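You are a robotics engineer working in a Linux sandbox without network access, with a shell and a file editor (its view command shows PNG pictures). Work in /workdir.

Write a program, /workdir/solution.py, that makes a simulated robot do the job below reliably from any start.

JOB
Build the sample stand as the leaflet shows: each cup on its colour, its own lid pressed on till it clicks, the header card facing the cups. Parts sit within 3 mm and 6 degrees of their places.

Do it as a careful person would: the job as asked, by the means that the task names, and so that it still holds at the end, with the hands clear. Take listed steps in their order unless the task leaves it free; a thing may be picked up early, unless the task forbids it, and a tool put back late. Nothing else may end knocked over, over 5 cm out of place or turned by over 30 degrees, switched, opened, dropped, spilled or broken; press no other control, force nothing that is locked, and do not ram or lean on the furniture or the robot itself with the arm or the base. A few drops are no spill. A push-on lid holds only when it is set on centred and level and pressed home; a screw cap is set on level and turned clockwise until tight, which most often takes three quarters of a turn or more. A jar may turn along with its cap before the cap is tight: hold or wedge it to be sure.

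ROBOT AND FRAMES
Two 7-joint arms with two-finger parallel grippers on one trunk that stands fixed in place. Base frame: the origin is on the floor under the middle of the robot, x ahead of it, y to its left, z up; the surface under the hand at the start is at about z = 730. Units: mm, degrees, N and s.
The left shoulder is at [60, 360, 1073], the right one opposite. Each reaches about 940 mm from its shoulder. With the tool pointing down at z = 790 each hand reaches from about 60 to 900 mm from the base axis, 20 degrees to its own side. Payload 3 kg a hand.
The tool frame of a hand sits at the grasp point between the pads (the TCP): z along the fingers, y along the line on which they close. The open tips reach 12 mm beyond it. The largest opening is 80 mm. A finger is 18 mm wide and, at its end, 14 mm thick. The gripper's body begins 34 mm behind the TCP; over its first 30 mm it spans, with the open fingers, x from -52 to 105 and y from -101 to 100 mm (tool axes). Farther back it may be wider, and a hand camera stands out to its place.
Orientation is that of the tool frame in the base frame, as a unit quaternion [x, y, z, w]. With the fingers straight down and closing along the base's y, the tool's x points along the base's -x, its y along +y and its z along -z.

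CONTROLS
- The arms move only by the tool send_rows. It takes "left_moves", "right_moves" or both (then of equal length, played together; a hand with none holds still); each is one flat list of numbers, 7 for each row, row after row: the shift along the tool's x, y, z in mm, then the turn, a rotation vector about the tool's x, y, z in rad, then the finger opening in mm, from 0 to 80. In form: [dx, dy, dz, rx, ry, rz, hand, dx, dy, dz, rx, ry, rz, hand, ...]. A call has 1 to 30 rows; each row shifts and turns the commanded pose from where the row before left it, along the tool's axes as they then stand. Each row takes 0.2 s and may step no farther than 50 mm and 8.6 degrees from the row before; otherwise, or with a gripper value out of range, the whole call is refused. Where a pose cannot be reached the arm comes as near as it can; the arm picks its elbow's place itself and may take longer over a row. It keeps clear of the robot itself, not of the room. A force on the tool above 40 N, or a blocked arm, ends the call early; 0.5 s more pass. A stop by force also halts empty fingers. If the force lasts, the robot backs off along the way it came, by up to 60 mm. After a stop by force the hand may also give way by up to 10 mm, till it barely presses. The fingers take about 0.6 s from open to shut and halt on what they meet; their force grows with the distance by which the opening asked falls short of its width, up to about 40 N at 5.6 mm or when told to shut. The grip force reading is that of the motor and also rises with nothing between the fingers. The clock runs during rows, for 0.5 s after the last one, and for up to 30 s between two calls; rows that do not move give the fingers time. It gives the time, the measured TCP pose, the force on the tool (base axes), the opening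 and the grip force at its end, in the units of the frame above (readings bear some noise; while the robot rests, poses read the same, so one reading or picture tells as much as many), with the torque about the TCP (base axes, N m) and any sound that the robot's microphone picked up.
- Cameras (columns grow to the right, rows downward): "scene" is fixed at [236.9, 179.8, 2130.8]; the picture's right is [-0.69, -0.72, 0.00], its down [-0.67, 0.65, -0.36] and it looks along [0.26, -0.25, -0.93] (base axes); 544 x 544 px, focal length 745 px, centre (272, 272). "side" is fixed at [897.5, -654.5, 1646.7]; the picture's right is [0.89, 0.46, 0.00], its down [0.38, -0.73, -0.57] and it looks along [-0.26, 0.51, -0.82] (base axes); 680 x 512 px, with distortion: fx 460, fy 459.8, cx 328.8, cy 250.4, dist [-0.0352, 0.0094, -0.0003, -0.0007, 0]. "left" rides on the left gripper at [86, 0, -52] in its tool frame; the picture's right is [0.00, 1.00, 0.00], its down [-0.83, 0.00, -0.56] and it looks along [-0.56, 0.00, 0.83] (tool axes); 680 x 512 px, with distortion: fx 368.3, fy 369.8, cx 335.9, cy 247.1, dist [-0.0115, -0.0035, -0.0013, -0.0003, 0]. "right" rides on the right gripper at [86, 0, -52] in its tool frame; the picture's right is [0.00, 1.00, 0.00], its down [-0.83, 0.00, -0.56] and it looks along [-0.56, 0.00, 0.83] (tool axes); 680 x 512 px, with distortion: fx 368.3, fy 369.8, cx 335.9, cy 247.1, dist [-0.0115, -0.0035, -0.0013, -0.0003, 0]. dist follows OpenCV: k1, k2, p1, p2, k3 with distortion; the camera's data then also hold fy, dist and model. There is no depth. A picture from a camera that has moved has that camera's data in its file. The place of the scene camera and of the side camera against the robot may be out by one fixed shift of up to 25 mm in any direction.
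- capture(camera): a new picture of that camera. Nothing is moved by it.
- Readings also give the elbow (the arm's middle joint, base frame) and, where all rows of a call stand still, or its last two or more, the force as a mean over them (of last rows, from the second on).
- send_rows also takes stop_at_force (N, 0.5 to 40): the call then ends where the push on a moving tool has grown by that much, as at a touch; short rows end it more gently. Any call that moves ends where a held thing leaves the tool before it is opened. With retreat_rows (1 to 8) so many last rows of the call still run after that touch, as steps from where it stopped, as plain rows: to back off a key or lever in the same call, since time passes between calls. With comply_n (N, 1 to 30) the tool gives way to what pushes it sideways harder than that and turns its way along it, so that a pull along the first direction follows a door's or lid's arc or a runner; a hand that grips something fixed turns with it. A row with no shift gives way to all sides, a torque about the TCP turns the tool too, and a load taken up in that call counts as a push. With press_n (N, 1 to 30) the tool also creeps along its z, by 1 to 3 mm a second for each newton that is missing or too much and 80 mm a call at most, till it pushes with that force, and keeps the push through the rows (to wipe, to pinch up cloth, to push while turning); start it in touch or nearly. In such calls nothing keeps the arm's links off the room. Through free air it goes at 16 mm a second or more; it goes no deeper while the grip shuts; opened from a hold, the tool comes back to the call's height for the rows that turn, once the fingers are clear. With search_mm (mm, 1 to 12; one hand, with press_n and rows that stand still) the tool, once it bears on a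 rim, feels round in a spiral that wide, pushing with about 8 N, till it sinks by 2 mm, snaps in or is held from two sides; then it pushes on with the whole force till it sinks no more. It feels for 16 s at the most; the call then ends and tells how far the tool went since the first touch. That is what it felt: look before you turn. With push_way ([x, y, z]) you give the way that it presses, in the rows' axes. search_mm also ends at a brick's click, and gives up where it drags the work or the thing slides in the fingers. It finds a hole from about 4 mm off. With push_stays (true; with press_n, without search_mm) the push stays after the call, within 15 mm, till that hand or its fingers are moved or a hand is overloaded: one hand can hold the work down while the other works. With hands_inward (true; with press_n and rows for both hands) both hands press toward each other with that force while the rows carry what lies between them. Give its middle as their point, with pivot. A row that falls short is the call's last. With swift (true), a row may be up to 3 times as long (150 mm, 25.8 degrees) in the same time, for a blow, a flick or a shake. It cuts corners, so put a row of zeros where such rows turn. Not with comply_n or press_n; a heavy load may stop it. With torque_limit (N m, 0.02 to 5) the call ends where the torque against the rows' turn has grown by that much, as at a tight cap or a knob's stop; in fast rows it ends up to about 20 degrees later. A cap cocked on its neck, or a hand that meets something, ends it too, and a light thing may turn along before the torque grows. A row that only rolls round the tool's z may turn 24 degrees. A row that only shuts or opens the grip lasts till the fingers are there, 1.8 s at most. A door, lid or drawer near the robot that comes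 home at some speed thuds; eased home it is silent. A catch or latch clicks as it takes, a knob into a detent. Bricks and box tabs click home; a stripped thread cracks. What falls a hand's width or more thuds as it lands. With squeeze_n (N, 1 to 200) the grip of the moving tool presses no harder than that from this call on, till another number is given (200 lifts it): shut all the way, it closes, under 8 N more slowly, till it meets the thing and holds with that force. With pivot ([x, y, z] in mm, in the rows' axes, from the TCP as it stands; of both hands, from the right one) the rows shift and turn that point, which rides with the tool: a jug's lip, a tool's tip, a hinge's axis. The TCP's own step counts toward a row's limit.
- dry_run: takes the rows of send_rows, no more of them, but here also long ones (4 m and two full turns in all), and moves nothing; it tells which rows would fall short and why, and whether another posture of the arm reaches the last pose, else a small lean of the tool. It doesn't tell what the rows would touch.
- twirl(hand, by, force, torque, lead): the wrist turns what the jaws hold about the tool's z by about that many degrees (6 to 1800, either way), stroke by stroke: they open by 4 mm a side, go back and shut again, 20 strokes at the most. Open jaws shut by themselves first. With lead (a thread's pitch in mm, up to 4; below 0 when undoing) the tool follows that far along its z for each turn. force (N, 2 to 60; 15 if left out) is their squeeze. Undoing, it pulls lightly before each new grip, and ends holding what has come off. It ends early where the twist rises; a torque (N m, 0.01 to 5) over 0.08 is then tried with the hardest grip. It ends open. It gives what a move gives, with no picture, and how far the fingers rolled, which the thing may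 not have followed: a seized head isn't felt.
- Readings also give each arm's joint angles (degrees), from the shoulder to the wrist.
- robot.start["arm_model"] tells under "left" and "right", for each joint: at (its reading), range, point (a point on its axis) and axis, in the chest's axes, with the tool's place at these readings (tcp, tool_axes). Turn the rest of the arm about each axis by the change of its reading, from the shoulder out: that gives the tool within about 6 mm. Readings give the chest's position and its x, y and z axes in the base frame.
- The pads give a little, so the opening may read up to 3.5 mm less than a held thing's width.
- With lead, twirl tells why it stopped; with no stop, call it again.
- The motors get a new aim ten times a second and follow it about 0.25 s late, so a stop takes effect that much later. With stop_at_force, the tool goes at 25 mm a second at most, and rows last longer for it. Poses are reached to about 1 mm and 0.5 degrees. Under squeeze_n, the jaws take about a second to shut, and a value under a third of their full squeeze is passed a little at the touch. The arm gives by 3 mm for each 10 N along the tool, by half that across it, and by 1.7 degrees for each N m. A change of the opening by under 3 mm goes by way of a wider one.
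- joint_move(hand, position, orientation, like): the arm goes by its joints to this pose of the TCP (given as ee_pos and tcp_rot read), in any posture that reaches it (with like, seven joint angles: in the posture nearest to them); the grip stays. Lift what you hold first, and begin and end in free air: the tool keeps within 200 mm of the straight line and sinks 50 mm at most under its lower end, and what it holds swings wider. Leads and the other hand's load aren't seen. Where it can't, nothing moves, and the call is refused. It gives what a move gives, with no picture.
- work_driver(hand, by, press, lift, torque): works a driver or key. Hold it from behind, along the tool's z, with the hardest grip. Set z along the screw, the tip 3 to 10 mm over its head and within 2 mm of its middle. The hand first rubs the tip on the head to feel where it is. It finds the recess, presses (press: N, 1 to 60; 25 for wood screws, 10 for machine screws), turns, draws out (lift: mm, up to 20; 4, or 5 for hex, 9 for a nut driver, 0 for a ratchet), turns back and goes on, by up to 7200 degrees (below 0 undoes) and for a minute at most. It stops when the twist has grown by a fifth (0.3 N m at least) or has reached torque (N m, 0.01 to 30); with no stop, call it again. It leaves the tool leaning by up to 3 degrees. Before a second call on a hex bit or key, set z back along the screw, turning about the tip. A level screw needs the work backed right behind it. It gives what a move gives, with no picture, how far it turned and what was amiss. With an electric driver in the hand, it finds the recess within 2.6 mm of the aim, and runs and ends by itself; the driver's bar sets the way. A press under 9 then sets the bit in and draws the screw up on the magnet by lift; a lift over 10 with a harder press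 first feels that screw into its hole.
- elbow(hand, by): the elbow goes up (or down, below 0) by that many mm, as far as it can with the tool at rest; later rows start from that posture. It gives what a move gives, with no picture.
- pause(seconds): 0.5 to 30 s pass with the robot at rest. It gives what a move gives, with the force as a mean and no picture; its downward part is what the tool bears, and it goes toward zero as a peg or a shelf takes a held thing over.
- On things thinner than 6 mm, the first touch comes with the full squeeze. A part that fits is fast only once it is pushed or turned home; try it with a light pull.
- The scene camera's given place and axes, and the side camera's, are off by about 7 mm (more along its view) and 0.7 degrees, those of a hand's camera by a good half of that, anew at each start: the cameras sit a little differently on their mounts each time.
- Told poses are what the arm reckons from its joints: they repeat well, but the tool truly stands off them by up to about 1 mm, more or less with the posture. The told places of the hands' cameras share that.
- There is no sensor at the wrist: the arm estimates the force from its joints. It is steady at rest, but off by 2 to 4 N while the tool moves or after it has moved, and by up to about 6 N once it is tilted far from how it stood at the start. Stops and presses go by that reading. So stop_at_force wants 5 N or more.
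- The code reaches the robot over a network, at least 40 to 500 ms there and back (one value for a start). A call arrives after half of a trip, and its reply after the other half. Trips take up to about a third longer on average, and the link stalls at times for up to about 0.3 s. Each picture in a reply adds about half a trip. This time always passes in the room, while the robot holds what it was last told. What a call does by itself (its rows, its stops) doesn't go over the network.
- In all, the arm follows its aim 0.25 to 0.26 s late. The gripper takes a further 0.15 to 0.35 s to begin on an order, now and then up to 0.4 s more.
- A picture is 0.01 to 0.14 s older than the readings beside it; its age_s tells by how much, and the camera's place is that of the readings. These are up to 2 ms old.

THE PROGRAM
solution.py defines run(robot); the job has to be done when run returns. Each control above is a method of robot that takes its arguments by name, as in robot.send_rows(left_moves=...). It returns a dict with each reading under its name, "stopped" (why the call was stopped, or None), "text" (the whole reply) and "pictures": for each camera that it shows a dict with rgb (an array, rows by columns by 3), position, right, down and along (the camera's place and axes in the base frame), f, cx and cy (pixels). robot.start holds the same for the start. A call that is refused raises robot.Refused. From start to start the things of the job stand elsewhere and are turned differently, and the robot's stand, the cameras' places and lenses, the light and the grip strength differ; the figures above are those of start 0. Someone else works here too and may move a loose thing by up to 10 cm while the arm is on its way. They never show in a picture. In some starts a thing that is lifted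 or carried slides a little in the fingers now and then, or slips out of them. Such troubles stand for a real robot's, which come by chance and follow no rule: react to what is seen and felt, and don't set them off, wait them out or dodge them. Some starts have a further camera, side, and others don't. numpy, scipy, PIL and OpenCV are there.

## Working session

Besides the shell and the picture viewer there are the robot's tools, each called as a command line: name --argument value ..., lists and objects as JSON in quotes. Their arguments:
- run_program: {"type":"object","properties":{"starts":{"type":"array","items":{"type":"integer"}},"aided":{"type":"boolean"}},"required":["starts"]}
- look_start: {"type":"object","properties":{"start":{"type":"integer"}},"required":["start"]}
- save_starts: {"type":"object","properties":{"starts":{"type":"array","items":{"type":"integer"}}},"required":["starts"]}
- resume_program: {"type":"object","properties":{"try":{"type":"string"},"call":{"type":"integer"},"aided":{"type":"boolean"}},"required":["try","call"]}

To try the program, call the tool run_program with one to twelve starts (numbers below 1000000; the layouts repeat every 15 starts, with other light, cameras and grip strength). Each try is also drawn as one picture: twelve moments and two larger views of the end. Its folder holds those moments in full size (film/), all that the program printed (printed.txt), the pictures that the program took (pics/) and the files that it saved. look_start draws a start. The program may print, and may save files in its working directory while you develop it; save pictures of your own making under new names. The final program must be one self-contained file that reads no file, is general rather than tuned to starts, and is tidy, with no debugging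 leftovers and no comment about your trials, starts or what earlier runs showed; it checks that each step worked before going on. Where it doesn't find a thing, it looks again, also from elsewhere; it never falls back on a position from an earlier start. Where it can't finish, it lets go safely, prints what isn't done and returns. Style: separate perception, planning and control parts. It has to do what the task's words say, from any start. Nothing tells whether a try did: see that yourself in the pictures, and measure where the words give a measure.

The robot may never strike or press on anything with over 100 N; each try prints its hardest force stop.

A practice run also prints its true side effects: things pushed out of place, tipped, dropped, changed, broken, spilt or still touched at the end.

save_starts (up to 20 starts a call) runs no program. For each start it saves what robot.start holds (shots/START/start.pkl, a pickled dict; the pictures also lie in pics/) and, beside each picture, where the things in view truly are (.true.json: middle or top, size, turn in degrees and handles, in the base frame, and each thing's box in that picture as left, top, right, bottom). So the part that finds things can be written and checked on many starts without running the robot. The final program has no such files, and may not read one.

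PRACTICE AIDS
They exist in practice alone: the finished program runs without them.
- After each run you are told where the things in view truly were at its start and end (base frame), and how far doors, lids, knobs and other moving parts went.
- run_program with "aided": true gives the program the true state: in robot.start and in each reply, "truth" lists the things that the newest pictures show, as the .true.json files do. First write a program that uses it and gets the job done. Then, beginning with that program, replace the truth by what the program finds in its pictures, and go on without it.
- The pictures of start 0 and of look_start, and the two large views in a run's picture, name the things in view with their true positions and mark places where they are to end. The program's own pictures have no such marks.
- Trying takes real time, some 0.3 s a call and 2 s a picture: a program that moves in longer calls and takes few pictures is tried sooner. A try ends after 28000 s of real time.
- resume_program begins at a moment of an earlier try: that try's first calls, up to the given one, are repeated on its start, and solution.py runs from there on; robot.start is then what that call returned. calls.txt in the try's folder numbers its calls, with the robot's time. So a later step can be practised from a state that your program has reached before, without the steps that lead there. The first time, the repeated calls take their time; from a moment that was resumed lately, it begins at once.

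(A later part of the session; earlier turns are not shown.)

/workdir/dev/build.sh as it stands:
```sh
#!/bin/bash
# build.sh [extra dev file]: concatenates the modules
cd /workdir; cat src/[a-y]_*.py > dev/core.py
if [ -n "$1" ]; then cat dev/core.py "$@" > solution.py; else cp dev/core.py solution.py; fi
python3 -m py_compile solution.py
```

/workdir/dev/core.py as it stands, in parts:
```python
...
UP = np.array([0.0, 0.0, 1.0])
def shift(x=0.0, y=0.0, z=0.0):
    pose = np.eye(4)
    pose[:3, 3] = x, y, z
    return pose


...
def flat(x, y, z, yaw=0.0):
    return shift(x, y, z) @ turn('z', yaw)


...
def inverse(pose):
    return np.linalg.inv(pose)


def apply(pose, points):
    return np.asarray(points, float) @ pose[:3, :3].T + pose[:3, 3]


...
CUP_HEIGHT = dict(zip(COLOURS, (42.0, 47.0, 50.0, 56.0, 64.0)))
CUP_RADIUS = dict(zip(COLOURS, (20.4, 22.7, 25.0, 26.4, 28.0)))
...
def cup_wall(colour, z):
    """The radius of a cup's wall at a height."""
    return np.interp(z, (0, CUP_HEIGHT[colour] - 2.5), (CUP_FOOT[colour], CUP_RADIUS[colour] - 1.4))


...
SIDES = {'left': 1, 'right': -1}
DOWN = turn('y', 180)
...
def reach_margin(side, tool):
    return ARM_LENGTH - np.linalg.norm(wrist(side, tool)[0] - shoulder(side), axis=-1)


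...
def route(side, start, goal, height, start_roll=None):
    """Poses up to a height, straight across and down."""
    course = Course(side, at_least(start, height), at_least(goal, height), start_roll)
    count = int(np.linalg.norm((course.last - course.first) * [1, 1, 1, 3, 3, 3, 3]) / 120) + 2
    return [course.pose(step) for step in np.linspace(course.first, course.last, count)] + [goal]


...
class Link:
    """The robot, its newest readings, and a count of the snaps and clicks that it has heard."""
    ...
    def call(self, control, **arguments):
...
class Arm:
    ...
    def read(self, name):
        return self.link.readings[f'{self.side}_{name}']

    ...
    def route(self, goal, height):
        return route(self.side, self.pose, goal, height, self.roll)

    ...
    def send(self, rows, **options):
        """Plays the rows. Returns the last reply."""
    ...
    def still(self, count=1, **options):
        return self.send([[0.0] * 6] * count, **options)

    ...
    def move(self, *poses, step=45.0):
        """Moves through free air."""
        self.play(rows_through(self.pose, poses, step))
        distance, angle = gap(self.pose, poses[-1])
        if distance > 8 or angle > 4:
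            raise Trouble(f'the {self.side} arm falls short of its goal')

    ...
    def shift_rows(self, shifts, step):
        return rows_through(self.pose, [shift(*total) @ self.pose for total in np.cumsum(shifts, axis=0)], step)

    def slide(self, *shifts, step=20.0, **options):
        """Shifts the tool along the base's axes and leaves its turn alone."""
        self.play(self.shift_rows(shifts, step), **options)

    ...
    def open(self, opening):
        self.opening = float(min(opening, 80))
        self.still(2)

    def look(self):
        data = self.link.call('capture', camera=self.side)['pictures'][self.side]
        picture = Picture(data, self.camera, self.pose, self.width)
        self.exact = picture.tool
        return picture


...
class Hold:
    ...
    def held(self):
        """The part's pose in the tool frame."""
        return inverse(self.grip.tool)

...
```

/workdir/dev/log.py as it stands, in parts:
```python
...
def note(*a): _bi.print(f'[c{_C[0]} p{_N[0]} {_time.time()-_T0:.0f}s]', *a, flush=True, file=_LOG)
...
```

View /tmp/v.png

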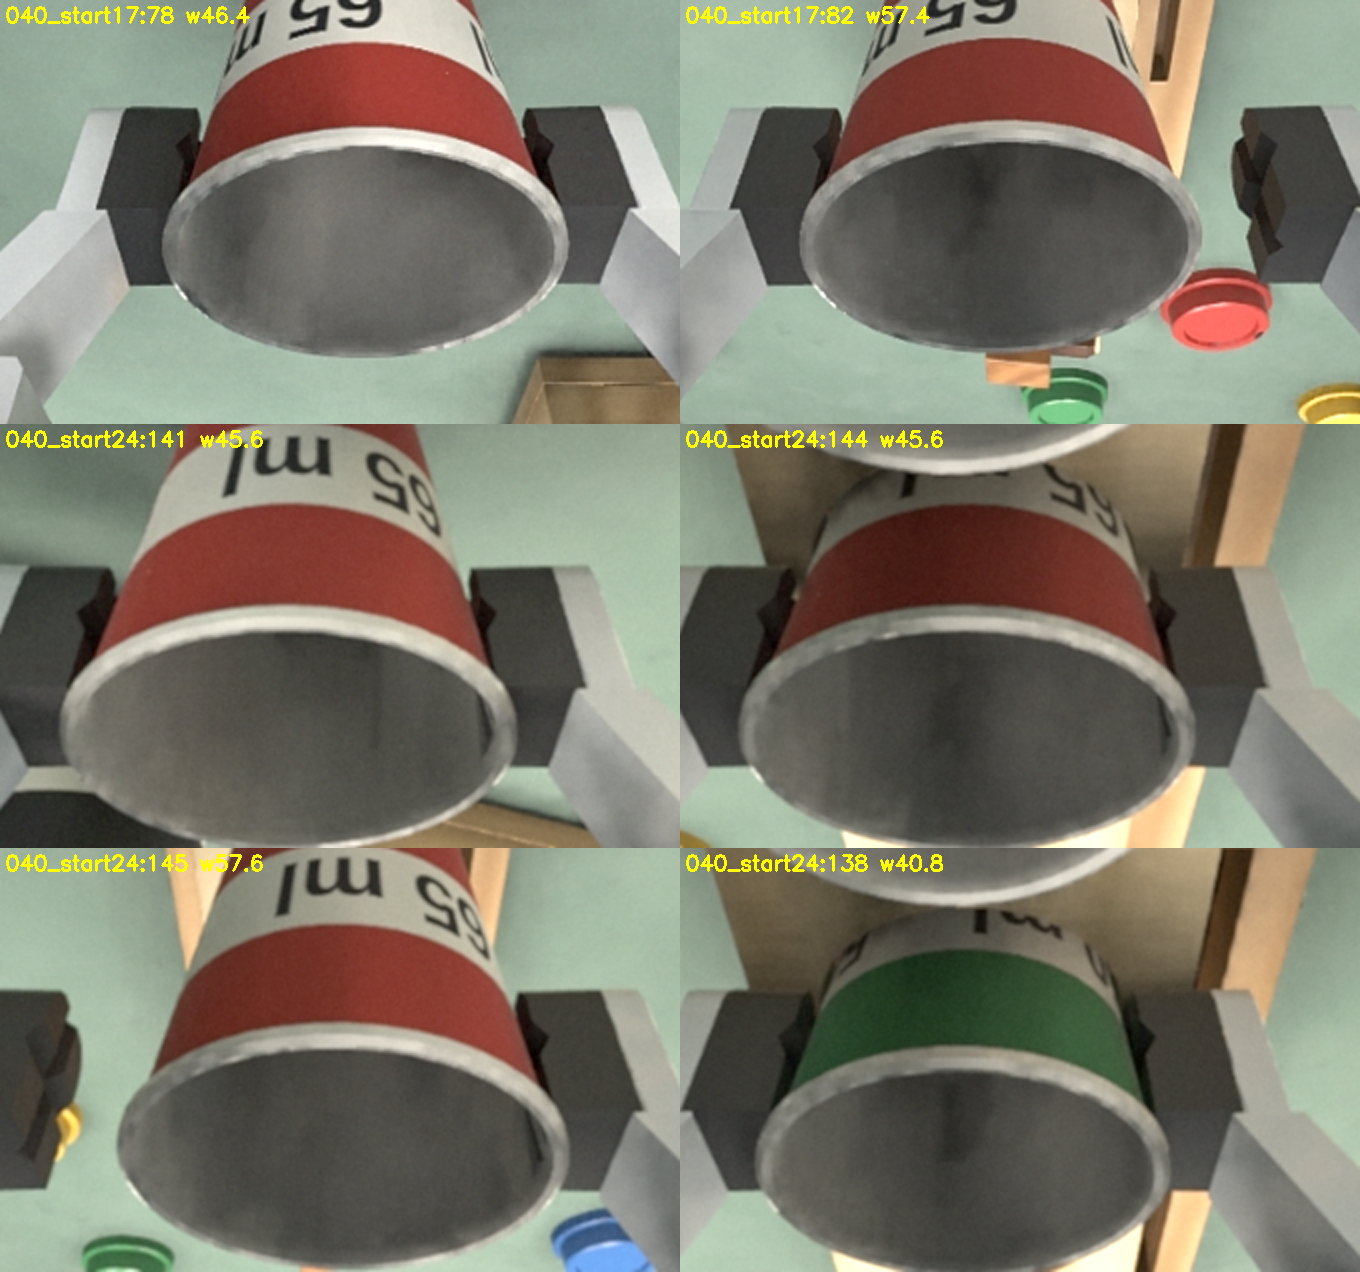

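```bash
cd /workdir; for r in runs/03[3-9]_*; do echo "== $r"; grep -h "RESULT" $r/log.txt | sed 's/^\[[^]]*\] RESULT//' | cut -c1-250 | head -12; done; ls dev/x*.py
```

```text
== runs/033_start13
== runs/034_start13
== runs/035_start13
 yellow (1, 99, 14) [2.2s]0.8>0.6>0.6(1.2) [2.6s]2.8>2.8>2.8(1.2) [2.5s]1.7>1.7>1.7(1.3) [2.2s]0.6>0.6>0.6(0.9) [2.2s]2.8>2.8>2.8(1.2) [2.2s]3.3>3.3>3.3(1.7)
 yellow (1, 99, 3.5) [1.6s]1.9>1.9>1.9(1.0) [1.6s]1.7>1.7>1.7(1.4) [1.4s]2.4>2.4>2.4(1.1) [1.4s]0.8>0.6>0.6(1.4) [1.3s]0.6S>4.7>4.7(2.3) [1.6s]2.4>2.4>2.4(0.8)
 yellow (1, 7.5, 14) [2.2s]2.4>2.4>2.4(1.6) [2.8s]2.2>2.2>2.2(0.5) [3.8s]4.5>4.5>4.5(2.4) [3.2s]1.2>1.2>1.2(1.1) [2.8s]2.6>2.6>2.8(2.2) [2.2s]3.3>3.3>3.3(2.4)
 green (1, 99, 14) [2.2s]0.1>0.1>0.1(0.9) [2.8s]0.3>0.3>0.3(0.8) [3.2s]0.1>0.1>0.1(1.2) [2.8s]2.6>2.6>2.6(0.7) [2.0s]0.1>0.1>0.1(1.0) [2.6s]2.2>2.2>2.2(1.1)
 green (1, 99, 3.5) [1.6s]1.7>1.7>1.7(1.0) [1.4s]2.4>2.4>2.4(0.9) [2.3s]4.9>4.7>4.7(1.8) [2.3s]7.0>9.3>12.0CRACK(10.8) [2.5s]7.2>7.2>7.2(0.8) [1.8s]4.0>4.0>4.0(1.1)
 green (1, 7.5, 14) [2.2s]5.4>5.4>5.4(1.6) [2.6s]5.6>5.6>5.6(1.8) [2.4s]4.9>4.9>4.9(1.1) [2.6s]4.7>4.7>4.7(1.0) [2.4s]4.9>4.9>4.9(1.3) [2.4s]5.4>5.2>5.2(1.8)
 red (1, 99, 14) [3.7s]4.2>4.2>4.2(1.1) [3.2s]4.0>4.0>4.0(1.7) [2.6s]1.7>1.7>1.7(0.9) [3.6s]4.7S>4.7>4.7(1.9) [3.6s]4.2>4.2>4.2(2.0) [2.8s]3.8>3.5>3.8(2.4)
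 red (1, 99, 3.5) [1.5s]2.4>2.4>2.2(2.0) [2.8s]4.9>4.9>5.1(2.6) [2.4s]5.1>5.1>5.1(1.7) [2.4s]2.6>2.4>2.6(2.1) [2.4s]3.1>3.1>3.1(2.8) [2.0s]4.2>4.0>4.0(2.5)
 red (1, 7.5, 14) [2.3s]1.7>1.7>1.7(2.0) [2.8s]2.2>2.2>2.2(2.0) [2.2s]2.2>2.4>2.4(1.8) [2.2s]2.4>2.4>2.4(1.1) [3.2s]3.3>3.3>3.3(1.4) [2.9s]1.7>1.7>1.7(2.0)
 blue (1, 99, 14) [2.2s]0.6>0.6>0.6(0.2) [2.2s]3.1>3.1>3.1(1.3) [2.1s]2.4>2.4>2.4(0.9) [2.2s]2.9>2.9>2.9(1.0) [2.2s]2.7>2.7>2.7(0.7) [3.2s]4.0S>4.0>4.0(1.3)
 blue (1, 99, 3.5) [1.4s]2.0>2.0>2.0(1.0) [2.1s]3.8>3.6>3.6(1.1) [2.0s]3.6>3.6>3.6(1.1) [2.1s]3.6>3.6>3.6(1.2) [1.9s]5.9>5.9>5.9(2.1) [1.6s]2.7>2.7>2.7(1.0)
 blue (1, 7.5, 14) [3.0s]3.3>3.3>3.3(1.3) [2.1s]1.3>1.3>1.3(1.8) [3.2s]1.0>1.0>1.0(1.3) [2.2s]2.9>2.7>2.7(1.2) [2.8s]3.6>3.6>3.6(1.2) [2.4s]1.7>1.7>1.7(0.7)
== runs/035_start26
 yellow (1, 99, 14) [2.1s]0.3>0.3>0.3(1.4) [3.6s]3.7>3.7>3.7(1.1) [2.4s]2.6>2.6>2.6(0.8) [2.1s]2.7>2.7>2.7(2.5) [4.1s]6.6>6.3>8.5(6.7) [3.7s]2.4S>2.4>2.4(1.1)
 yellow (1, 99, 3.5) [2.0s]3.2>3.2>3.4(0.5) [2.4s]5.9>8.2>9.2(9.9) [2.1s]4.9>4.9>4.8(1.9) [2.1s]5.4>5.8>8.5(5.4) [2.1s]2.7>2.7>2.7(1.7) [1.5s]2.6>2.4>2.4(0.9)
 yellow (1, 7.5, 14) [4.2s]5.3>5.4>5.6(1.9) [5.1s]6.5>6.5>6.5(2.7) [3.7s]7.1>7.6CRACK>7.5(1.4) [2.2s]6.6>7.1>7.1(1.5) [3.5s]6.5S>6.3>6.3(2.7) [3.5s]6.5S>6.6>6.5(2.5)
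 green (1, 99, 14) [4.4s]3.2S>5.6>5.6(2.2) [2.0s]1.4>1.4>1.4(1.1) [4.1s]3.2>3.2>3.2(0.9) [2.0s]1.0>1.2>1.0(1.1) [2.0s]0.5>0.5>0.5(1.0) [2.8s]1.4>1.4>1.4(1.5)
 green (1, 99, 3.5) [2.5s]3.7>3.7>3.7(1.1) [2.9s]3.7>5.3>8.7(5.4) [1.4s]1.5>1.5>1.5(1.4) [2.6s]3.7>3.9>3.9(1.5) [2.0s]3.9>3.9>3.9(2.1) [2.1s]7.8>9.4>10.7(10.5)
 green (1, 7.5, 14) [2.9s]6.5>7.0CRACK>7.7(0.1) [3.8s]6.1>6.1>6.1(1.5) [2.6s]7.5>7.3>7.3(2.0) [2.4s]6.1>6.1>6.1(1.4) [2.8s]7.0>7.0>7.0(2.0) [3.5s]7.8S>7.8>7.8(2.0)
 blue (1, 99, 14) [3.5s]3.2>3.2>3.2(1.7) [2.0s]0.4>0.4>0.4(0.6) [2.8s]1.5>1.5>1.5(1.1) [2.0s]0.4>0.4>0.4(0.7) [2.0s]2.5>2.6>2.6(1.4) [2.0s]0.3>0.3>0.3(1.1)
 blue (1, 99, 3.5) [1.5s]2.0>2.0>2.0(1.1) [1.4s]2.5>2.6>2.6(1.0) [1.8s]3.5S>3.7>3.7(1.1) [1.6s]2.3>2.3>2.3(1.3) [1.4s]1.5S>5.2>5.4(1.9) [1.5s]2.0>2.0>2.0(1.7)
 blue (1, 7.5, 14) [2.2s]0.8>0.8>0.8(0.6) [2.2s]1.6>1.6>1.6(1.2) [2.0s]0.3>0.3>0.3(1.0) [2.0s]0.4>0.4>0.4(0.9) [3.8s]-0.1>-0.1>-0.1(1.4) [3.9s]3.2>3.2>3.2(1.3)
 black (1, 99, 14) [3.5s]3.0S>5.2>5.7(2.3) [2.4s]1.9>1.9>1.9(1.1) [3.5s]4.3>4.3>4.3(1.4) [2.2s]3.1>3.0>3.0(2.2) [3.1s]6.9>7.2>10.1(2.5) [3.4s]2.6>2.6>2.6(1.0)
 black (1, 99, 3.5) [1.6s]2.3>1.9>1.9(2.2) [2.2s]3.1>3.3>3.1(1.8) [2.5s]4.7>4.7>4.7(2.2) [2.0s]2.6>2.8>3.0(1.7) [1.8s]3.0>3.0>3.0(2.2) [1.6s]4.0>3.8>3.6(2.7)
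 black (1, 7.5, 14) [3.7s]8.4>6.9>7.0(2.3) [2.6s]4.1>4.3>4.3(1.8) [2.4s]3.6>3.6>3.6(2.2) [2.2s]2.6>2.8>2.6(1.8) [2.2s]3.5>3.3>3.3(2.0) [2.2s]2.4>2.4>2.4(2.0)
== runs/036_start13
 red sq 1 dent 99 | 2.3:-1.1(0.1) 7.8:1.7(1.2)
 red sq 1 dent 99 | 1.4:-4.3(0.2) 6.9:7.0(2.6)
 red sq 1 dent 99 | 1.3:-2.2(0.1) 6.8:3.3(2.5)
 red sq 1 dent 99 | 1.2:1.5(0.5) 6.7:1.5(0.8)
 red sq 1 dent 3 | 1.7:-6.8(0.2) 7.2:3.1(2.0)
 red sq 1 dent 3 | 1.4:-1.8(0.0) 6.9:2.2(2.4)
 red sq 1 dent 3 | 1.7:-6.8(0.0) 7.1:2.2(1.4)
 red sq 1 dent 3 | 1.3:-3.4(0.1) 6.8:2.2(1.8)
 red sq 200 dent 3 | 1.3:2.6(2.0) 6.8:2.6(2.3)
 red sq 200 dent 3 | 1.3:4.9(2.1) 6.8:3.1(0.9)
 red sq 200 dent 3 | 1.3:2.6(2.0) 6.8:2.6(2.2)
 red sq 200 dent 3 | 1.3:4.7(2.3) 6.8:3.1(1.2)
== runs/037_start13
 yellow (200, 2, 14) [1.2s]3.5>-1.3(0.0) [1.0s]1.7>1.9(1.0) [1.2s]1.7>1.7(0.8) [1.5s]0.1S>1.9(0.3) [1.2s]1.9>1.7(1.4) [1.1s]7.2>1.7(0.1)
 yellow (200, 2, 4) [1.1s]1.7>1.7(0.0) [1.7s]1.7>1.7(0.0) [1.0s]1.7>1.7(0.0) [1.4s]1.7>1.7(0.0) [1.7s]1.7>1.7(0.0) [1.0s]1.7>1.7(0.1)
 yellow (200, 2.5, 4) [1.0s]2.6>2.6(0.0) [1.2s]2.6>2.6(0.1) [1.0s]2.6>2.6(0.1) [1.3s]2.6>2.6(0.0) [1.2s]2.6>2.6(0.2) [1.0s]2.6>2.6(0.1)
 green (200, 2, 14) [1.4s]2.2S>2.2(0.8) [1.2s]1.9>1.9(0.8) [1.2s]1.7>1.7(1.1) [1.5s]3.3S>2.2(1.5) [1.2s]1.9>1.9(0.8) [1.0s]1.7>1.7(0.8)
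 green (200, 2, 4) [1.0s]3.5>1.2(1.3) [1.0s]3.5>2.2(9.2) [1.0s]3.5>2.2(9.7) [1.0s]2.4>2.4(1.5) [1.9s]1.7>2.2(0.5) [1.0s]1.9>1.9(1.2)
 green (200, 2.5, 4) [1.4s]2.6S>2.6(1.3) [1.2s]2.4>2.4(1.2) [2.2s]2.6>2.4(0.7) [2.1s]2.4>2.2(1.1) [2.3s]-0.4>2.4(0.9) [1.6s]2.6>2.4(1.3)
 red (200, 2, 14) [1.1s]2.2>2.2(1.4) [1.6s]1.9S>1.9(1.2) [1.0s]1.7>1.7(1.0) [3.0s]1.7>1.7(1.2) [2.0s]1.7>1.7(1.0) [1.0s]4.0>1.9(1.0)
 red (200, 2, 4) [5.6s]1.5>1.5(2.1) [1.0s]1.9>1.9(2.7) [1.6s]1.9>1.7(1.6) [1.0s]4.0>1.7(0.6) [1.0s]4.0>1.7(0.9) [1.6s]1.9>1.9(1.8)
 red (200, 2.5, 4) [1.2s]2.6>2.6(1.3) [1.7s]2.2>-11.6(1.4) [1.0s]1.9>1.9(2.6) [1.0s]2.4>2.6(1.3) [1.7s]2.4>10.2(8.3) [1.2s]2.4>2.4(1.6)
 blue (200, 2, 14) [1.7s]2.0S>2.0(1.6) [1.2s]1.7>1.7(0.9) [1.2s]3.6>1.3(1.5) [2.4s]1.5>2.0(1.4) [1.2s]2.0>2.0(0.9) [1.0s]1.5>1.5(1.3)
 blue (200, 2, 4) [1.0s]3.6>1.5(1.7) [5.6s]1.5>1.5(0.9) [1.2s]3.8>1.5(1.3) [1.2s]3.8>2.2(9.5) [2.0s]1.5>1.5(0.1) [1.2s]1.5>1.5(0.2)
 blue (200, 2.5, 4) [1.2s]2.2>2.2(0.9) [1.1s]4.3>2.0(1.1) [2.1s]2.2>2.2(1.2) [2.3s]2.7>2.2(2.5) [1.3s]4.3>2.0(2.1) [1.2s]2.4>2.2(2.4)
== runs/037_start26
 yellow (200, 2, 14) [1.8s]2.4>2.0(0.7) [1.0s]1.5>1.5(1.0) [1.2s]3.2>1.5(1.0) [2.0s]1.5>1.5(1.3) [2.0s]2.2>1.9(1.0) [5.6s]1.5>1.5(0.8)
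 yellow (200, 2, 4) [5.6s]1.5>1.5(0.1) [5.6s]1.5>1.5(0.0) [1.2s]1.5>1.5(0.0) [1.1s]1.5>1.5(0.1) [1.7s]1.5>1.5(0.1) [1.2s]1.5>1.5(0.1)
 yellow (200, 2.5, 4) [1.2s]2.0>2.0(1.1) [2.1s]2.4>2.2(0.9) [0.9s]4.1>-0.2(0.0) [1.0s]2.6>2.6(1.1) [1.0s]2.0>2.0(1.3) [1.9s]2.4>2.4(2.4)
 green (200, 2, 14) [1.0s]3.2>-0.7(0.1) [1.6s]2.2S>2.2(0.6) [1.2s]1.9>1.9(1.0) [1.2s]2.9>1.7(0.1) [1.4s]3.4>2.0(1.1) [1.2s]1.7>1.5(0.9)
 green (200, 2, 4) [1.8s]1.7>1.5(0.6) [1.7s]-1.0>8.7(8.5) [1.7s]2.2>1.7(2.1) [1.0s]2.4>1.9(2.0) [1.5s]1.5>1.5(1.9) [2.4s]2.2>1.7(2.1)
 green (200, 2.5, 4) [1.0s]2.2>2.0(1.7) [5.6s]1.5>1.5(1.8) [1.0s]1.9>1.9(1.8) [1.0s]2.0>2.0(2.1) [5.5s]1.5>1.5(1.5) [1.0s]1.9>1.9(2.3)
 blue (200, 2, 14) [1.0s]1.8>1.8(1.0) [1.2s]2.8>1.5(0.6) [1.1s]1.6>1.6(1.4) [1.2s]3.3>1.8(0.1) [1.2s]2.0>2.0(1.2) [1.1s]1.5>1.5(1.0)
 blue (200, 2, 4) [1.4s]2.1S>2.1(1.4) [1.9s]2.1S>1.8(1.2) [1.0s]1.5>1.5(1.6) [1.8s]1.8>2.0(1.5) [1.9s]2.1>1.6(1.4) [5.6s]1.3>1.3(0.8)
 blue (200, 2.5, 4) [1.6s]2.8>2.1(0.8) [1.0s]3.7>1.6(3.0) [5.6s]1.6>1.6(1.1) [1.0s]2.1>2.1(1.6) [1.7s]1.8>1.8(1.3) [1.2s]2.5>2.5(1.2)
 black (200, 2, 14) [1.2s]1.6>1.6(1.5) [5.5s]1.4>1.4(0.8) [1.2s]1.4>1.4(0.1) [1.2s]1.4>1.4(0.0) [1.0s]1.4>1.4(0.0) [1.1s]1.4>1.4(0.0)
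 black (200, 2, 4) [1.2s]1.4>1.4(0.1) [1.2s]1.4>1.4(0.1) [1.7s]1.4>1.4(0.0) [1.0s]1.4>1.4(0.1) [1.7s]1.4>1.4(0.0) [1.2s]1.4>1.4(0.0)
 black (200, 2.5, 4) [1.2s]2.3>2.3(0.8) [1.8s]2.4>2.3(0.8) [1.0s]4.0>1.9(1.5) [1.6s]2.4>1.9(1.5) [1.0s]2.3>2.3(1.9) [1.8s]2.4>2.3(1.7)
== runs/038_start18
 green (200, 0.6, 14) [1.1s]0.4>0.4(0.2) [1.0s]0.4>0.4(0.1) [1.2s]0.4>0.4(0.0) [1.0s]0.4>0.4(0.1) [1.0s]0.4>0.4(0.1) [1.2s]0.4>0.4(0.1)
 green (200, 1.0, 14) [1.0s]1.0>1.0(0.5) [1.2s]1.0>1.0(0.3) [1.0s]1.0>1.0(0.1) [1.0s]1.0>1.0(0.0) [1.0s]1.0>1.0(0.0) [1.2s]1.0>1.0(0.0)
 green (200, 1.4, 14) [1.2s]1.0>1.0(0.1) [1.2s]1.0>1.0(0.1) [1.2s]1.0>1.0(0.0) [1.4s]1.0>1.0(0.0) [1.2s]1.0>1.0(0.2) [1.2s]1.0>1.0(0.1)
 red (200, 0.6, 14) [1.1s]0.7>0.7(0.9) [1.1s]0.6>0.6(0.1) [1.1s]0.6>0.6(0.0) [1.1s]0.6>0.6(0.0) [1.2s]0.6>0.6(0.1) [1.1s]0.6>0.6(0.1)
 red (200, 1.0, 14) [1.1s]0.6>0.6(0.1) [1.4s]0.6>0.6(0.1) [1.0s]0.6>0.6(0.1) [1.0s]0.6>0.6(0.1) [1.2s]0.6>0.6(0.1) [1.2s]0.6>0.6(0.0)
 red (200, 1.4, 14) [1.1s]1.0>1.0(0.9) [1.8s]1.0>1.2(1.2) [2.4s]0.9>0.9(0.4) [1.9s]1.2>0.9(0.4) [1.0s]0.9>0.9(0.4) [1.2s]0.9>0.9(0.2)
 blue (200, 0.6, 14) [1.2s]0.7>0.7(0.9) [1.1s]0.7>0.7(0.1) [1.1s]0.7>0.7(0.1) [1.1s]0.7>0.7(0.0) [1.2s]0.7>0.7(0.0) [1.2s]0.7>0.7(0.1)
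 blue (200, 1.0, 14) [1.2s]0.7>0.7(0.0) [1.2s]0.7>0.7(0.1) [1.3s]0.7>0.7(0.1) [1.2s]0.7>0.7(0.1) [1.1s]0.7>0.7(0.1) [1.1s]0.7>0.7(0.0)
 blue (200, 1.4, 14) [0.9s]1.1>1.1(1.2) [1.4s]2.3>1.0(0.2) [1.3s]1.3>1.3(0.4) [1.9s]1.3>1.3(0.9) [1.2s]1.0>1.0(1.4) [1.9s]1.4>1.0(1.0)
 black (200, 0.6, 14) [1.2s]0.2>0.2(0.0) [0.9s]0.2>0.2(0.0) [1.1s]0.2>0.2(0.0) [1.1s]0.2>0.2(0.0) [1.2s]0.2>0.2(0.0) [1.2s]0.2>0.2(0.2)
 black (200, 1.0, 14) [1.0s]0.8>0.8(0.6) [1.2s]0.8>0.8(0.2) [1.2s]0.7>0.8(0.0) [1.2s]0.8>0.8(0.0) [1.2s]0.8>0.8(0.1) [1.0s]0.8>0.8(0.0)
 black (200, 1.4, 14) [1.3s]1.2>1.2(1.4) [1.0s]2.5>1.0(0.5) [2.8s]1.0>1.0(0.7) [5.6s]1.0>1.0(0.4) [1.0s]0.9>0.9(0.1) [1.1s]0.9>0.9(0.0)
== runs/038_start25
 yellow (200, 0.6, 14) [1.3s]0.6>0.6(1.2) [2.1s]0.3>0.3(0.1) [1.1s]0.3>0.3(0.1) [1.5s]0.3>0.3(0.1) [1.3s]0.3>0.3(0.1) [1.1s]0.3>0.3(0.0)
 yellow (200, 1.0, 14) [1.3s]1.0>1.0(0.8) [1.1s]0.8>0.8(1.2) [1.2s]0.8>0.8(1.2) [5.8s]0.6>0.6(0.2) [1.3s]0.6>0.6(0.1) [5.8s]0.6>0.6(0.1)
 yellow (200, 1.4, 14) [1.5s]1.3>1.3(1.2) [2.0s]1.8>1.6(1.4) [1.3s]1.6>1.6(0.4) [1.4s]1.6>1.6(0.1) [1.2s]1.3>1.3(0.1) [1.3s]1.3>1.3(0.1)
 green (200, 0.6, 14) [1.4s]0.9>0.9(0.1) [1.3s]0.9>0.9(0.0) [1.3s]0.9>0.9(0.0) [1.3s]0.9>0.9(0.1) [1.3s]0.9>0.9(0.0) [1.5s]0.9>0.9(0.1)
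 green (200, 1.0, 14) [1.3s]0.9>0.9(0.0) [1.1s]0.9>0.9(0.0) [1.3s]0.9>0.9(0.1) [1.3s]0.9>0.9(0.0) [1.3s]0.9>0.9(0.1) [1.3s]0.9>0.9(0.1)
 green (200, 1.4, 14) [1.3s]0.9>0.9(0.0) [1.2s]0.9>0.9(0.1) [1.2s]0.9>0.9(0.1) [1.3s]0.9>0.9(0.0) [1.3s]0.9>0.9(0.0) [1.3s]0.9>0.9(0.1)
 red (200, 0.6, 14) [1.2s]1.0>1.0(0.0) [1.1s]1.0>1.0(0.0) [1.3s]1.0>1.0(0.1) [1.4s]1.0>1.0(0.0) [1.4s]1.0>1.0(0.1) [1.4s]1.0>1.0(0.2)
 red (200, 1.0, 14) [1.3s]1.0>1.0(0.0) [1.3s]1.0>1.0(0.0) [1.3s]1.0>1.0(0.2) [1.2s]1.0>1.0(0.0) [1.2s]1.0>1.0(0.0) [1.3s]1.0>1.0(0.1)
 red (200, 1.4, 14) [1.3s]1.0>1.0(0.0) [1.3s]1.0>1.0(0.0) [1.3s]1.0>1.0(0.0) [1.1s]1.0>1.0(0.2) [1.3s]1.0>1.0(0.1) [1.3s]1.0>1.0(0.0)
 black (200, 0.6, 14) [1.4s]1.0>0.8(0.6) [1.4s]0.5>0.5(0.8) [1.2s]0.5>0.5(0.1) [1.4s]0.5>0.5(0.2) [1.4s]0.5>0.5(0.0) [1.2s]0.5>0.5(0.1)
 black (200, 1.0, 14) [1.4s]0.5>0.5(0.0) [1.4s]0.5>0.5(0.2) [1.3s]0.5>0.5(0.0) [1.1s]0.5>0.5(0.0) [1.3s]0.5>0.5(0.0) [1.5s]0.5>0.5(0.1)
 black (200, 1.4, 14) [1.3s]1.2>1.2(1.0) [2.0s]1.2>3.5(4.6) [1.4s]1.8>1.8(1.0) [1.4s]1.5>1.5(1.4) [1.1s]1.0>1.0(0.9) [1.6s]3.5>1.2(0.4)
== runs/039_start13
 yellow depth 7.5 0.0:[1.0s]-0.1>-0.1(0.0) 0.6:[1.0s]0.8>0.8(0.0) 1.2:[1.2s]0.8>0.8(0.1) 1.8:[1.0s]1.7>1.7(0.1) 2.4:[1.2s]2.8>2.8(0.0) 3.0:[1.2s]2.8>2.8(0.2) 3.6:[1.2s]3.5>3.8(0.2) 4.2:[1.5s]4.5S>4.5(1.1)
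   at rest [0.1 0.  7.5] 0 36.3 1.1
   lifted [ 0.6 -0.1  7.4] 0 36.3 0.4
   shaken [0.2 0.4 7.6] 0 36.3 0.7
 green depth 8.4 0.0:[1.2s]0.3>0.3(0.1) 0.6:[1.2s]0.3>0.3(0.1) 1.2:[1.0s]1.5>1.5(0.0) 1.8:[1.0s]1.5>1.5(0.0) 2.4:[1.1s]2.4>2.4(0.0) 3.0:[1.2s]3.3>3.3(0.3) 3.6:[5.6s]3.3>3.3(0.4) 4.2:[1.0s]4.0>4.0(0.3) 4.8:[1.0s]4.7>4.7(1.2)
   at rest [0.  0.4 7.9] 0 40.7 1.2
   lifted [-0.2 -0.1  7.6] 0 40.7 1.3
   shaken [-1.1 -0.5  7.8] 0 40.7 1.1
 red depth 9.6 0.0:[1.0s]0.5>0.5(0.0) 0.6:[1.0s]0.5>0.5(0.1) 1.2:[1.2s]1.5>1.5(0.1) 1.8:[1.2s]1.5>1.5(0.0) 2.4:[1.0s]2.4>2.4(0.0) 3.0:[1.2s]2.4>2.4(0.1) 3.6:[1.2s]3.5>3.5(0.0) 4.2:[1.0s]4.2>4.2(1.7)
   at rest [-0.1  0.3  9.6] 0 45.8 1.7
   lifted [-0.2  0.3  9.4] 0 45.8 0.4
   shaken [-0.5 -0.   8.7] 0 45.8 0.8
dev/x1.py
dev/x2.py
dev/x2b.py
dev/x3.py
dev/x4.py
dev/x5.py
dev/x6.py
dev/x7.py
```

```bash
cd /workdir; cat > dev/x8.py <<'EOF'
def run(robot):
    link = Link(robot); arms = {s: Arm(link, s) for s in SIDES}
    truth = {t['name']: t for t in robot.start['truth']}
    rng = np.random.default_rng(int(abs(robot.start['left_ee_pos'][0]) * 10))
    def where(arm, colour):
        rep = link.call('capture', camera=arm.side)
        t = [t for t in rep['truth'] if t['name'] == f'{colour} sample cup'][0]
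        return np.array(t['centre']) + [0, 0, CUP_HEIGHT[colour] / 2], t['tilt']
    for colour in ('red', 'green', 'yellow', 'blue', 'black'):
        top = np.array(truth[f'{colour} sample cup']['centre']) + [0, 0, CUP_HEIGHT[colour] / 2]
        side = 'left' if top[1] > 0 else 'right'
        arm, D = arms[side], 2 * CUP_RADIUS[colour]
        wall = 2 * cup_wall(colour, CUP_HEIGHT[colour] - 4)
        if reach_margin(side, shift(*top) @ DOWN) < 8: continue
        arm.opening = D + 14
        try:
            arm.move(*arm.route(flat(*top + [0, 0, 50]) @ DOWN, 950))
            for i, mode in enumerate(MODES):
                yaw = (-40, 20, -10, 50, -25, 35, 5, -55)[i % 8]
                off = rng.uniform(-1, 1, 3) * [1, 1.2, 0.4]
                tool = flat(*top - [0, 0, 8.8], yaw) @ DOWN @ shift(*off)
                arm.move(tool, step=15)
                before = apply(inverse(arm.pose), top)
                stops = ''
                for opening in {'A': [wall - 1.35], 'B': [wall - 0.35], 'C': [wall + 2.2, wall - 1.35]}[mode]:
                    arm.opening = opening
                    stops += 'S' if arm.still(2, squeeze_n=200)['stopped'] else ''
                link.call('pause', seconds=0.8)
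                w, f = arm.width, arm.read('finger_force')
                rep = arm.send(arm.shift_rows([8 * UP, [20, 20, 0], [-20, -20, 0]], 30))
                stops += 'L' if rep['stopped'] else ''
                p, tilt = where(arm, colour); held = apply(inverse(arm.pose), p)
                arm.send(arm.shift_rows([(730 + CUP_HEIGHT[colour] + 0.5 - p[2]) * UP], 5))
                arm.open(D + 14)
                top, tilt2 = where(arm, colour); after = apply(inverse(arm.pose), top)
                note('RESULT', mode, colour, 'from', before.round(1), f'w {wall - w:.1f} f {f}', stops, 'held', held.round(1), tilt, 'after', after.round(1), tilt2, 'STUCK' if abs(after[1]) > 4 else '')
                if abs(after[1]) > 4 or tilt2 > 5:
                    arm.look()
                    for name, act in (('wide', lambda: arm.open(80)), ('reshut', lambda: (arm.open(D - 2), arm.open(D + 14))), ('lift', lambda: arm.slide(15 * UP)),
                                      ('snap', lambda: (arm.open(D + 2), arm.open(80)))):
                        act(); top, tilt2 = where(arm, colour)
                        note('RESULT    remedy', name, apply(inverse(arm.pose), top).round(1), tilt2, arm.width)
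                    break
            arm.open(80); arm.slide(150 * UP)
        except Trouble as t: note('RESULT', t); arm.open(80); arm.send(arm.shift_rows([150 * UP], 30))
MODES = 'BBBBAAAAAAAA'
EOF
dev/build.sh dev/log.py dev/x8.py
```

```text
(no output)
```

run_program --starts '[17,24]' --aided true

```text
start 17: the program ran to its end; ended at 331 s after 227 calls; force stops 0; side effects: none; picture: runs/041_start17/film.png
truly, at the start (base frame, mm): sample stand base middle [589.0, 65.0, 741.0], turned -90.0 degrees; holed shelf middle [697.0, 74.0, 734.0], turned -93.0 degrees; wooden upright middle [469.0, 208.0, 758.0], turned 114.0 degrees; dark cross peg middle [419.0, 80.0, 734.0], turned -69.0 degrees; wooden upright middle [756.0, 309.0, 758.0], turned 41.0 degrees; dark cross peg middle [516.0, -223.0, 734.0], turned -82.0 degrees; header card middle [816.0, -211.0, 793.0], turned -101.0 degrees; yellow sample cup middle [370.0, 185.0, 751.0], turned -3.0 degrees; green sample cup middle [679.0, 475.0, 753.0], turned -168.0 degrees; red sample cup middle [477.0, 428.0, 755.0], turned -26.0 degrees; blue sample cup middle [659.0, 347.0, 758.0], turned -58.0 degrees; black sample cup middle [853.0, 412.0, 762.0], turned 28.0 degrees; yellow cup lid middle [757.0, -310.0, 737.0], turned -84.0 degrees; green cup lid middle [602.0, -290.0, 737.0], turned -21.0 degrees; red cup lid middle [671.0, -193.0, 737.0], turned 73.0 degrees; blue cup lid middle [363.0, -53.0, 737.0], turned 76.0 degrees
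truly, at the end (base frame, mm): sample stand base middle [589.0, 65.0, 741.0], turned -90.0 degrees; holed shelf middle [697.0, 74.0, 734.0], turned -93.0 degrees; wooden upright middle [469.0, 208.0, 758.0], turned 114.0 degrees; dark cross peg middle [419.0, 80.0, 734.0], turned -69.0 degrees; wooden upright middle [756.0, 309.0, 758.0], turned 41.0 degrees; dark cross peg middle [516.0, -223.0, 734.0], turned -82.0 degrees; header card middle [816.0, -211.0, 793.0], turned -101.0 degrees; yellow sample cup middle [368.0, 182.0, 751.0], turned 4.0 degrees; green sample cup middle [690.0, 466.0, 753.0], turned -175.0 degrees; red sample cup middle [415.0, 406.0, 755.0], turned -31.0 degrees; blue sample cup middle [662.0, 337.0, 758.0], turned -55.0 degrees; black sample cup middle [849.0, 404.0, 762.0], turned 29.0 degrees; yellow cup lid middle [757.0, -310.0, 737.0], turned -84.0 degrees; green cup lid middle [602.0, -290.0, 737.0], turned -21.0 degrees; red cup lid middle [671.0, -193.0, 737.0], turned 73.0 degrees; blue cup lid middle [363.0, -53.0, 737.0], turned 76.0 degrees

start 24: the program ran to its end; ended at 183 s after 150 calls; force stops 0; side effects: none; picture: runs/041_start24/film.png
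truly, at the start (base frame, mm): sample stand base middle [613.0, 61.0, 741.0], turned -92.0 degrees; holed shelf middle [712.0, 65.0, 734.0], turned -90.0 degrees; wooden upright middle [780.0, 113.0, 758.0], turned -146.0 degrees; dark cross peg middle [726.0, -176.0, 734.0], turned -179.0 degrees; wooden upright middle [507.0, 161.0, 758.0], turned 85.0 degrees; dark cross peg middle [501.0, -48.0, 734.0], turned -118.0 degrees; header card middle [842.0, -241.0, 793.0], turned -88.0 degrees; yellow sample cup middle [803.0, 435.0, 751.0], turned -156.0 degrees; green sample cup middle [500.0, 275.0, 753.0], turned 36.0 degrees; red sample cup middle [787.0, 329.0, 755.0], turned -24.0 degrees; blue sample cup middle [599.0, 397.0, 758.0], turned -74.0 degrees; black sample cup middle [695.0, 333.0, 762.0], turned 125.0 degrees; yellow cup lid middle [474.0, -139.0, 737.0], turned 72.0 degrees; green cup lid middle [489.0, -277.0, 737.0], turned -99.0 degrees; red cup lid middle [633.0, -204.0, 737.0], turned 83.0 degrees; blue cup lid middle [737.0, -266.0, 737.0], turned 53.0 degrees
truly, at the end (base frame, mm): sample stand base middle [613.0, 61.0, 741.0], turned -92.0 degrees; holed shelf middle [712.0, 65.0, 734.0], turned -90.0 degrees; wooden upright middle [780.0, 113.0, 758.0], turned -146.0 degrees; dark cross peg middle [726.0, -176.0, 734.0], turned -179.0 degrees; wooden upright middle [507.0, 161.0, 758.0], turned 85.0 degrees; dark cross peg middle [501.0, -48.0, 734.0], turned -118.0 degrees; header card middle [842.0, -241.0, 793.0], turned -88.0 degrees; yellow sample cup middle [805.0, 431.0, 751.0], turned -151.0 degrees; green sample cup middle [510.0, 261.0, 753.0], turned 34.0 degrees; red sample cup middle [788.0, 330.0, 755.0], turned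 -25.0 degrees; blue sample cup middle [609.0, 381.0, 758.0], turned -85.0 degrees; black sample cup middle [694.0, 333.0, 762.0], turned 126.0 degrees; yellow cup lid middle [474.0, -139.0, 737.0], turned 72.0 degrees; green cup lid middle [489.0, -277.0, 737.0], turned -99.0 degrees; red cup lid middle [633.0, -204.0, 737.0], turned 83.0 degrees; blue cup lid middle [737.0, -266.0, 737.0], turned 53.0 degrees
```

```bash
cd /workdir; for r in runs/041_*; do echo "== $r"; grep -h "RESULT" $r/log.txt | sed 's/^\[[^]]*\] RESULT//; s/  */ /g' | cut -c1-130 ; done
```

```text
== runs/041_start17
 B red from [ -0.2 0.7 -10.1] w -0.1 f 0.0 held [ 33.2 -56.9 -1.4] 0 after [ 33.5 -56.1 -1. ] 0 STUCK
 remedy wide [ 33.5 -56.1 -1. ] 0 80.0
 remedy reshut [ 33.5 -56.1 -1. ] 0 64.0
 remedy lift [ 33.4 -55.7 13.6] 0 64.0
 remedy snap [ 33.3 -56. 14.5] 0 80.0
 B green from [ 1.4 0.9 -8.9] w 0.4 f 0.2 held [ 1.9 -0.1 -7.8] 0 after [ 2. 0.1 -6.9] 0 
 B green from [ 0.2 -0.7 -8.6] w 0.4 f 0.0 held [ 0.1 0.4 -7. ] 0 after [-0.4 0.2 -6.6] 0 
 B green from [ 0.5 -0.4 -8.8] w 0.4 f 0.1 held [ 1.3 0.4 -7.7] 0 after [ 0.5 0.3 -6.7] 0 
 B green from [-0.3 -0.4 -8.3] w 0.4 f 0.2 held [-0.4 -0.2 -8. ] 0 after [ 0.4 -8.6 -8.5] 0 STUCK
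 remedy wide [ 0.7 -19.2 -8.4] 0 80.0
 remedy reshut [ 0.4 -8.6 -8.5] 0 59.0
 remedy lift [ 0.8 -11.8 4.7] 10 59.0
 remedy snap [ 0.5 -16.7 7.8] 0 80.0
 B yellow from [ 1. 1. -9.] w 0.6 f 0.3 held [ 0.7 -0.4 -8.6] 0 after [ 0.3 -0.1 -8.3] 0 
 B yellow from [ 0.8 -0.8 -9.1] w 0.6 f 0.1 held [ 0.9 -0. -8.5] 0 after [ 1.7 -1.2 -7.5] 0 
 B yellow from [-0.5 0. -8.3] w 0.4 f 0.0 held [-0.8 -0.2 -7.8] 0 after [-0.9 -8.6 -7. ] 2 STUCK
 remedy wide [ -0.9 -20.7 -7. ] 2 80.0
 remedy reshut [ 1.3 -2.7 -7. ] 0 54.9
 remedy lift [ 1. -2.9 7.7] 0 54.9
 remedy snap [ 0.3 -0.7 8.2] 0 79.8
 B blue from [ 0.1 1.1 -8.8] w 0.7 f 0.1 held [ 0.5 0.4 -8.1] 0 after [ 0.3 0.4 -7.4] 0 
 B blue from [-0.7 1.4 -8.8] w 0.7 f 0.1 held [-0.6 -0.5 -7.4] 0 after [-1.2 -0.7 -6.5] 0 
 B blue from [ 0.7 -0.2 -9. ] w 0.7 f 0.0 held [ 0.7 0.7 -8. ] 0 after [ 0.4 -0.8 -7. ] 0 
 B blue from [ -1.2 0.3 -10.3] w 0.7 f 0.0 held [-1.3 0.3 -7.4] 0 after [-1. -1. -7.5] 0 
 A blue from [ 0.4 0.2 -9.3] w 1.5 f 1.0 held [ 0.3 -0.5 -9.2] 0 after [-0. -0.4 -8.3] 0 
 A blue from [ 1.2 -1.4 -9.7] w 1.2 f 0.2 held [ 1.3 0.5 -8.4] 0 after [ 1.7 -2. -7.7] 0 
 A blue from [ 0.1 1.1 -8.5] w 1.1 f 1.0 held [ 0.1 -0.2 -9.3] 0 after [ 0. 0. -9.2] 0 
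 A blue from [ 0.3 0.2 -9.5] w 1.2 f 1.3 held [ 0.2 -0.1 -9.1] 0 after [-0.1 0. -8.6] 0 
 A blue from [ 0. 0.7 -8.6] w 1.4 f 0.1 held [ 0.3 0.7 -7.6] 0 after [ 0.7 -0. -7.2] 0 
 A blue from [-1.5 0.4 -8.4] w 1.4 f 0.0 held [-1.8 -0.1 -7.9] 0 after [-1.8 -3.6 -6.8] 0 
 A blue from [-0.4 -0.9 -9.5] w 1.4 f 0.1 held [-0.7 -0.5 -8.4] 0 after [-0.9 -0.6 -7.8] 0 
 A blue from [ 1.7 0.9 -8.5] w 1.4 f 0.1 held [ 1.3 0.2 -8. ] 0 after [ 2. -0.8 -7.8] 0 
 B black from [ 0.4 -0.9 -10.2] w -0.1 f 0.1 held [ 0.2 -0.7 -8.1] 0 after [-0.3 -7.8 -7.8] 0 STUCK
 remedy wide [ 0.2 -13.5 -7.9] 0 80.0
 remedy reshut [-0.9 -8.5 -7.8] 0 70.1
 remedy lift [ -1.8 -12.9 3.4] 11 70.1
 remedy snap [ -1.5 -16. 4.7] 7 80.0
== runs/041_start24
 B red from [ 1.9 -0.3 -9.1] w -0.2 f 0.1 held [ 1.5 -0.7 -7.9] 0 after [ 1. -8.6 -7.2] 2 STUCK
 remedy wide [ 1.5 -14.1 -7.1] 0 80.0
 remedy reshut [ 1. 0.5 -7. ] 0 64.0
 remedy lift [0.7 0.3 7.2] 0 64.0
 remedy snap [0.7 0.6 8. ] 0 80.0
 B green from [-1.2 -0.3 -8.6] w 0.3 f 0.1 held [-1.3 0.2 -8.6] 0 after [-1.3 -0.2 -8. ] 0 
 B green from [ 0.1 0.4 -8.8] w 0.3 f 0.1 held [-0.6 -0. -8. ] 0 after [-0.7 -8.9 -8.7] 0 STUCK
 remedy wide [ -1.3 -18.7 -8.6] 0 80.0
 remedy reshut [-2.9 -8.7 -8.7] 0 59.0
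 remedy lift [ -3.5 -12.1 4.2] 11 59.0
 remedy snap [ -4. -16.6 7.3] 0 80.0
 B yellow from [-0.4 0.5 -8.4] w 0.5 f 0.7 held [-0.8 -0.2 -8.4] 0 after [-0.7 0.6 -8.8] 0 
 B yellow from [-0.9 1.6 -8.8] w 0.3 f 1.0 held [-0.5 0.1 -8.6] 0 after [-0.6 -2. -7.9] 0 
 B yellow from [ 0.3 0.7 -8.9] w 0.3 f 0.0 held [ 0.3 0.6 -8.9] 0 after [ 0.3 0.5 -8.7] 0 
 B yellow from [-0.1 0.3 -8.4] w 0.1 f 0.6 held [ 1.1 -0.2 -9.5] 0 after [ 0.5 -7.5 -7.7] 1 STUCK
 remedy wide [ 0.8 -10.3 -7.7] 0 79.6
 remedy reshut [ 0.3 3.1 -7.7] 0 54.9
 remedy lift [0.2 2.9 6.5] 0 54.9
 remedy snap [ 0.9 -1.3 7. ] 0 79.8
 B blue from [ 0.2 0.4 -9.5] w -0.1 f 0.0 held [-0.6 -0.5 -8.2] 0 after [-0.4 0.1 -7.7] 0 
 B blue from [ 0.2 0.8 -8.7] w -0.1 f 0.1 held [-0.2 -0.3 -8.2] 0 after [ 0.7 -7.7 -8.3] 0 STUCK
 remedy wide [-0.2 -8.1 -8.3] 0 79.8
 remedy reshut [-1.2 -8.4 -8.3] 0 66.8
 remedy lift [ -2.1 -12.7 3.9] 10 66.8
 remedy snap [ -2.8 -15.8 6.5] 4 79.8
 B black from [-1. 0.3 -9. ] w 0.1 f 0.0 held [-0.8 3.5 -5.2] 6 after [-0.4 11. -6. ] 4 STUCK
 remedy wide [-0.6 13.8 -6. ] 2 79.8
 remedy reshut [-0.2 0.4 -4.8] 0 70.1
 remedy lift [-0.6 0.8 9.4] 0 70.1
 remedy snap [-0. 0.4 10.1] 0 80.0
```

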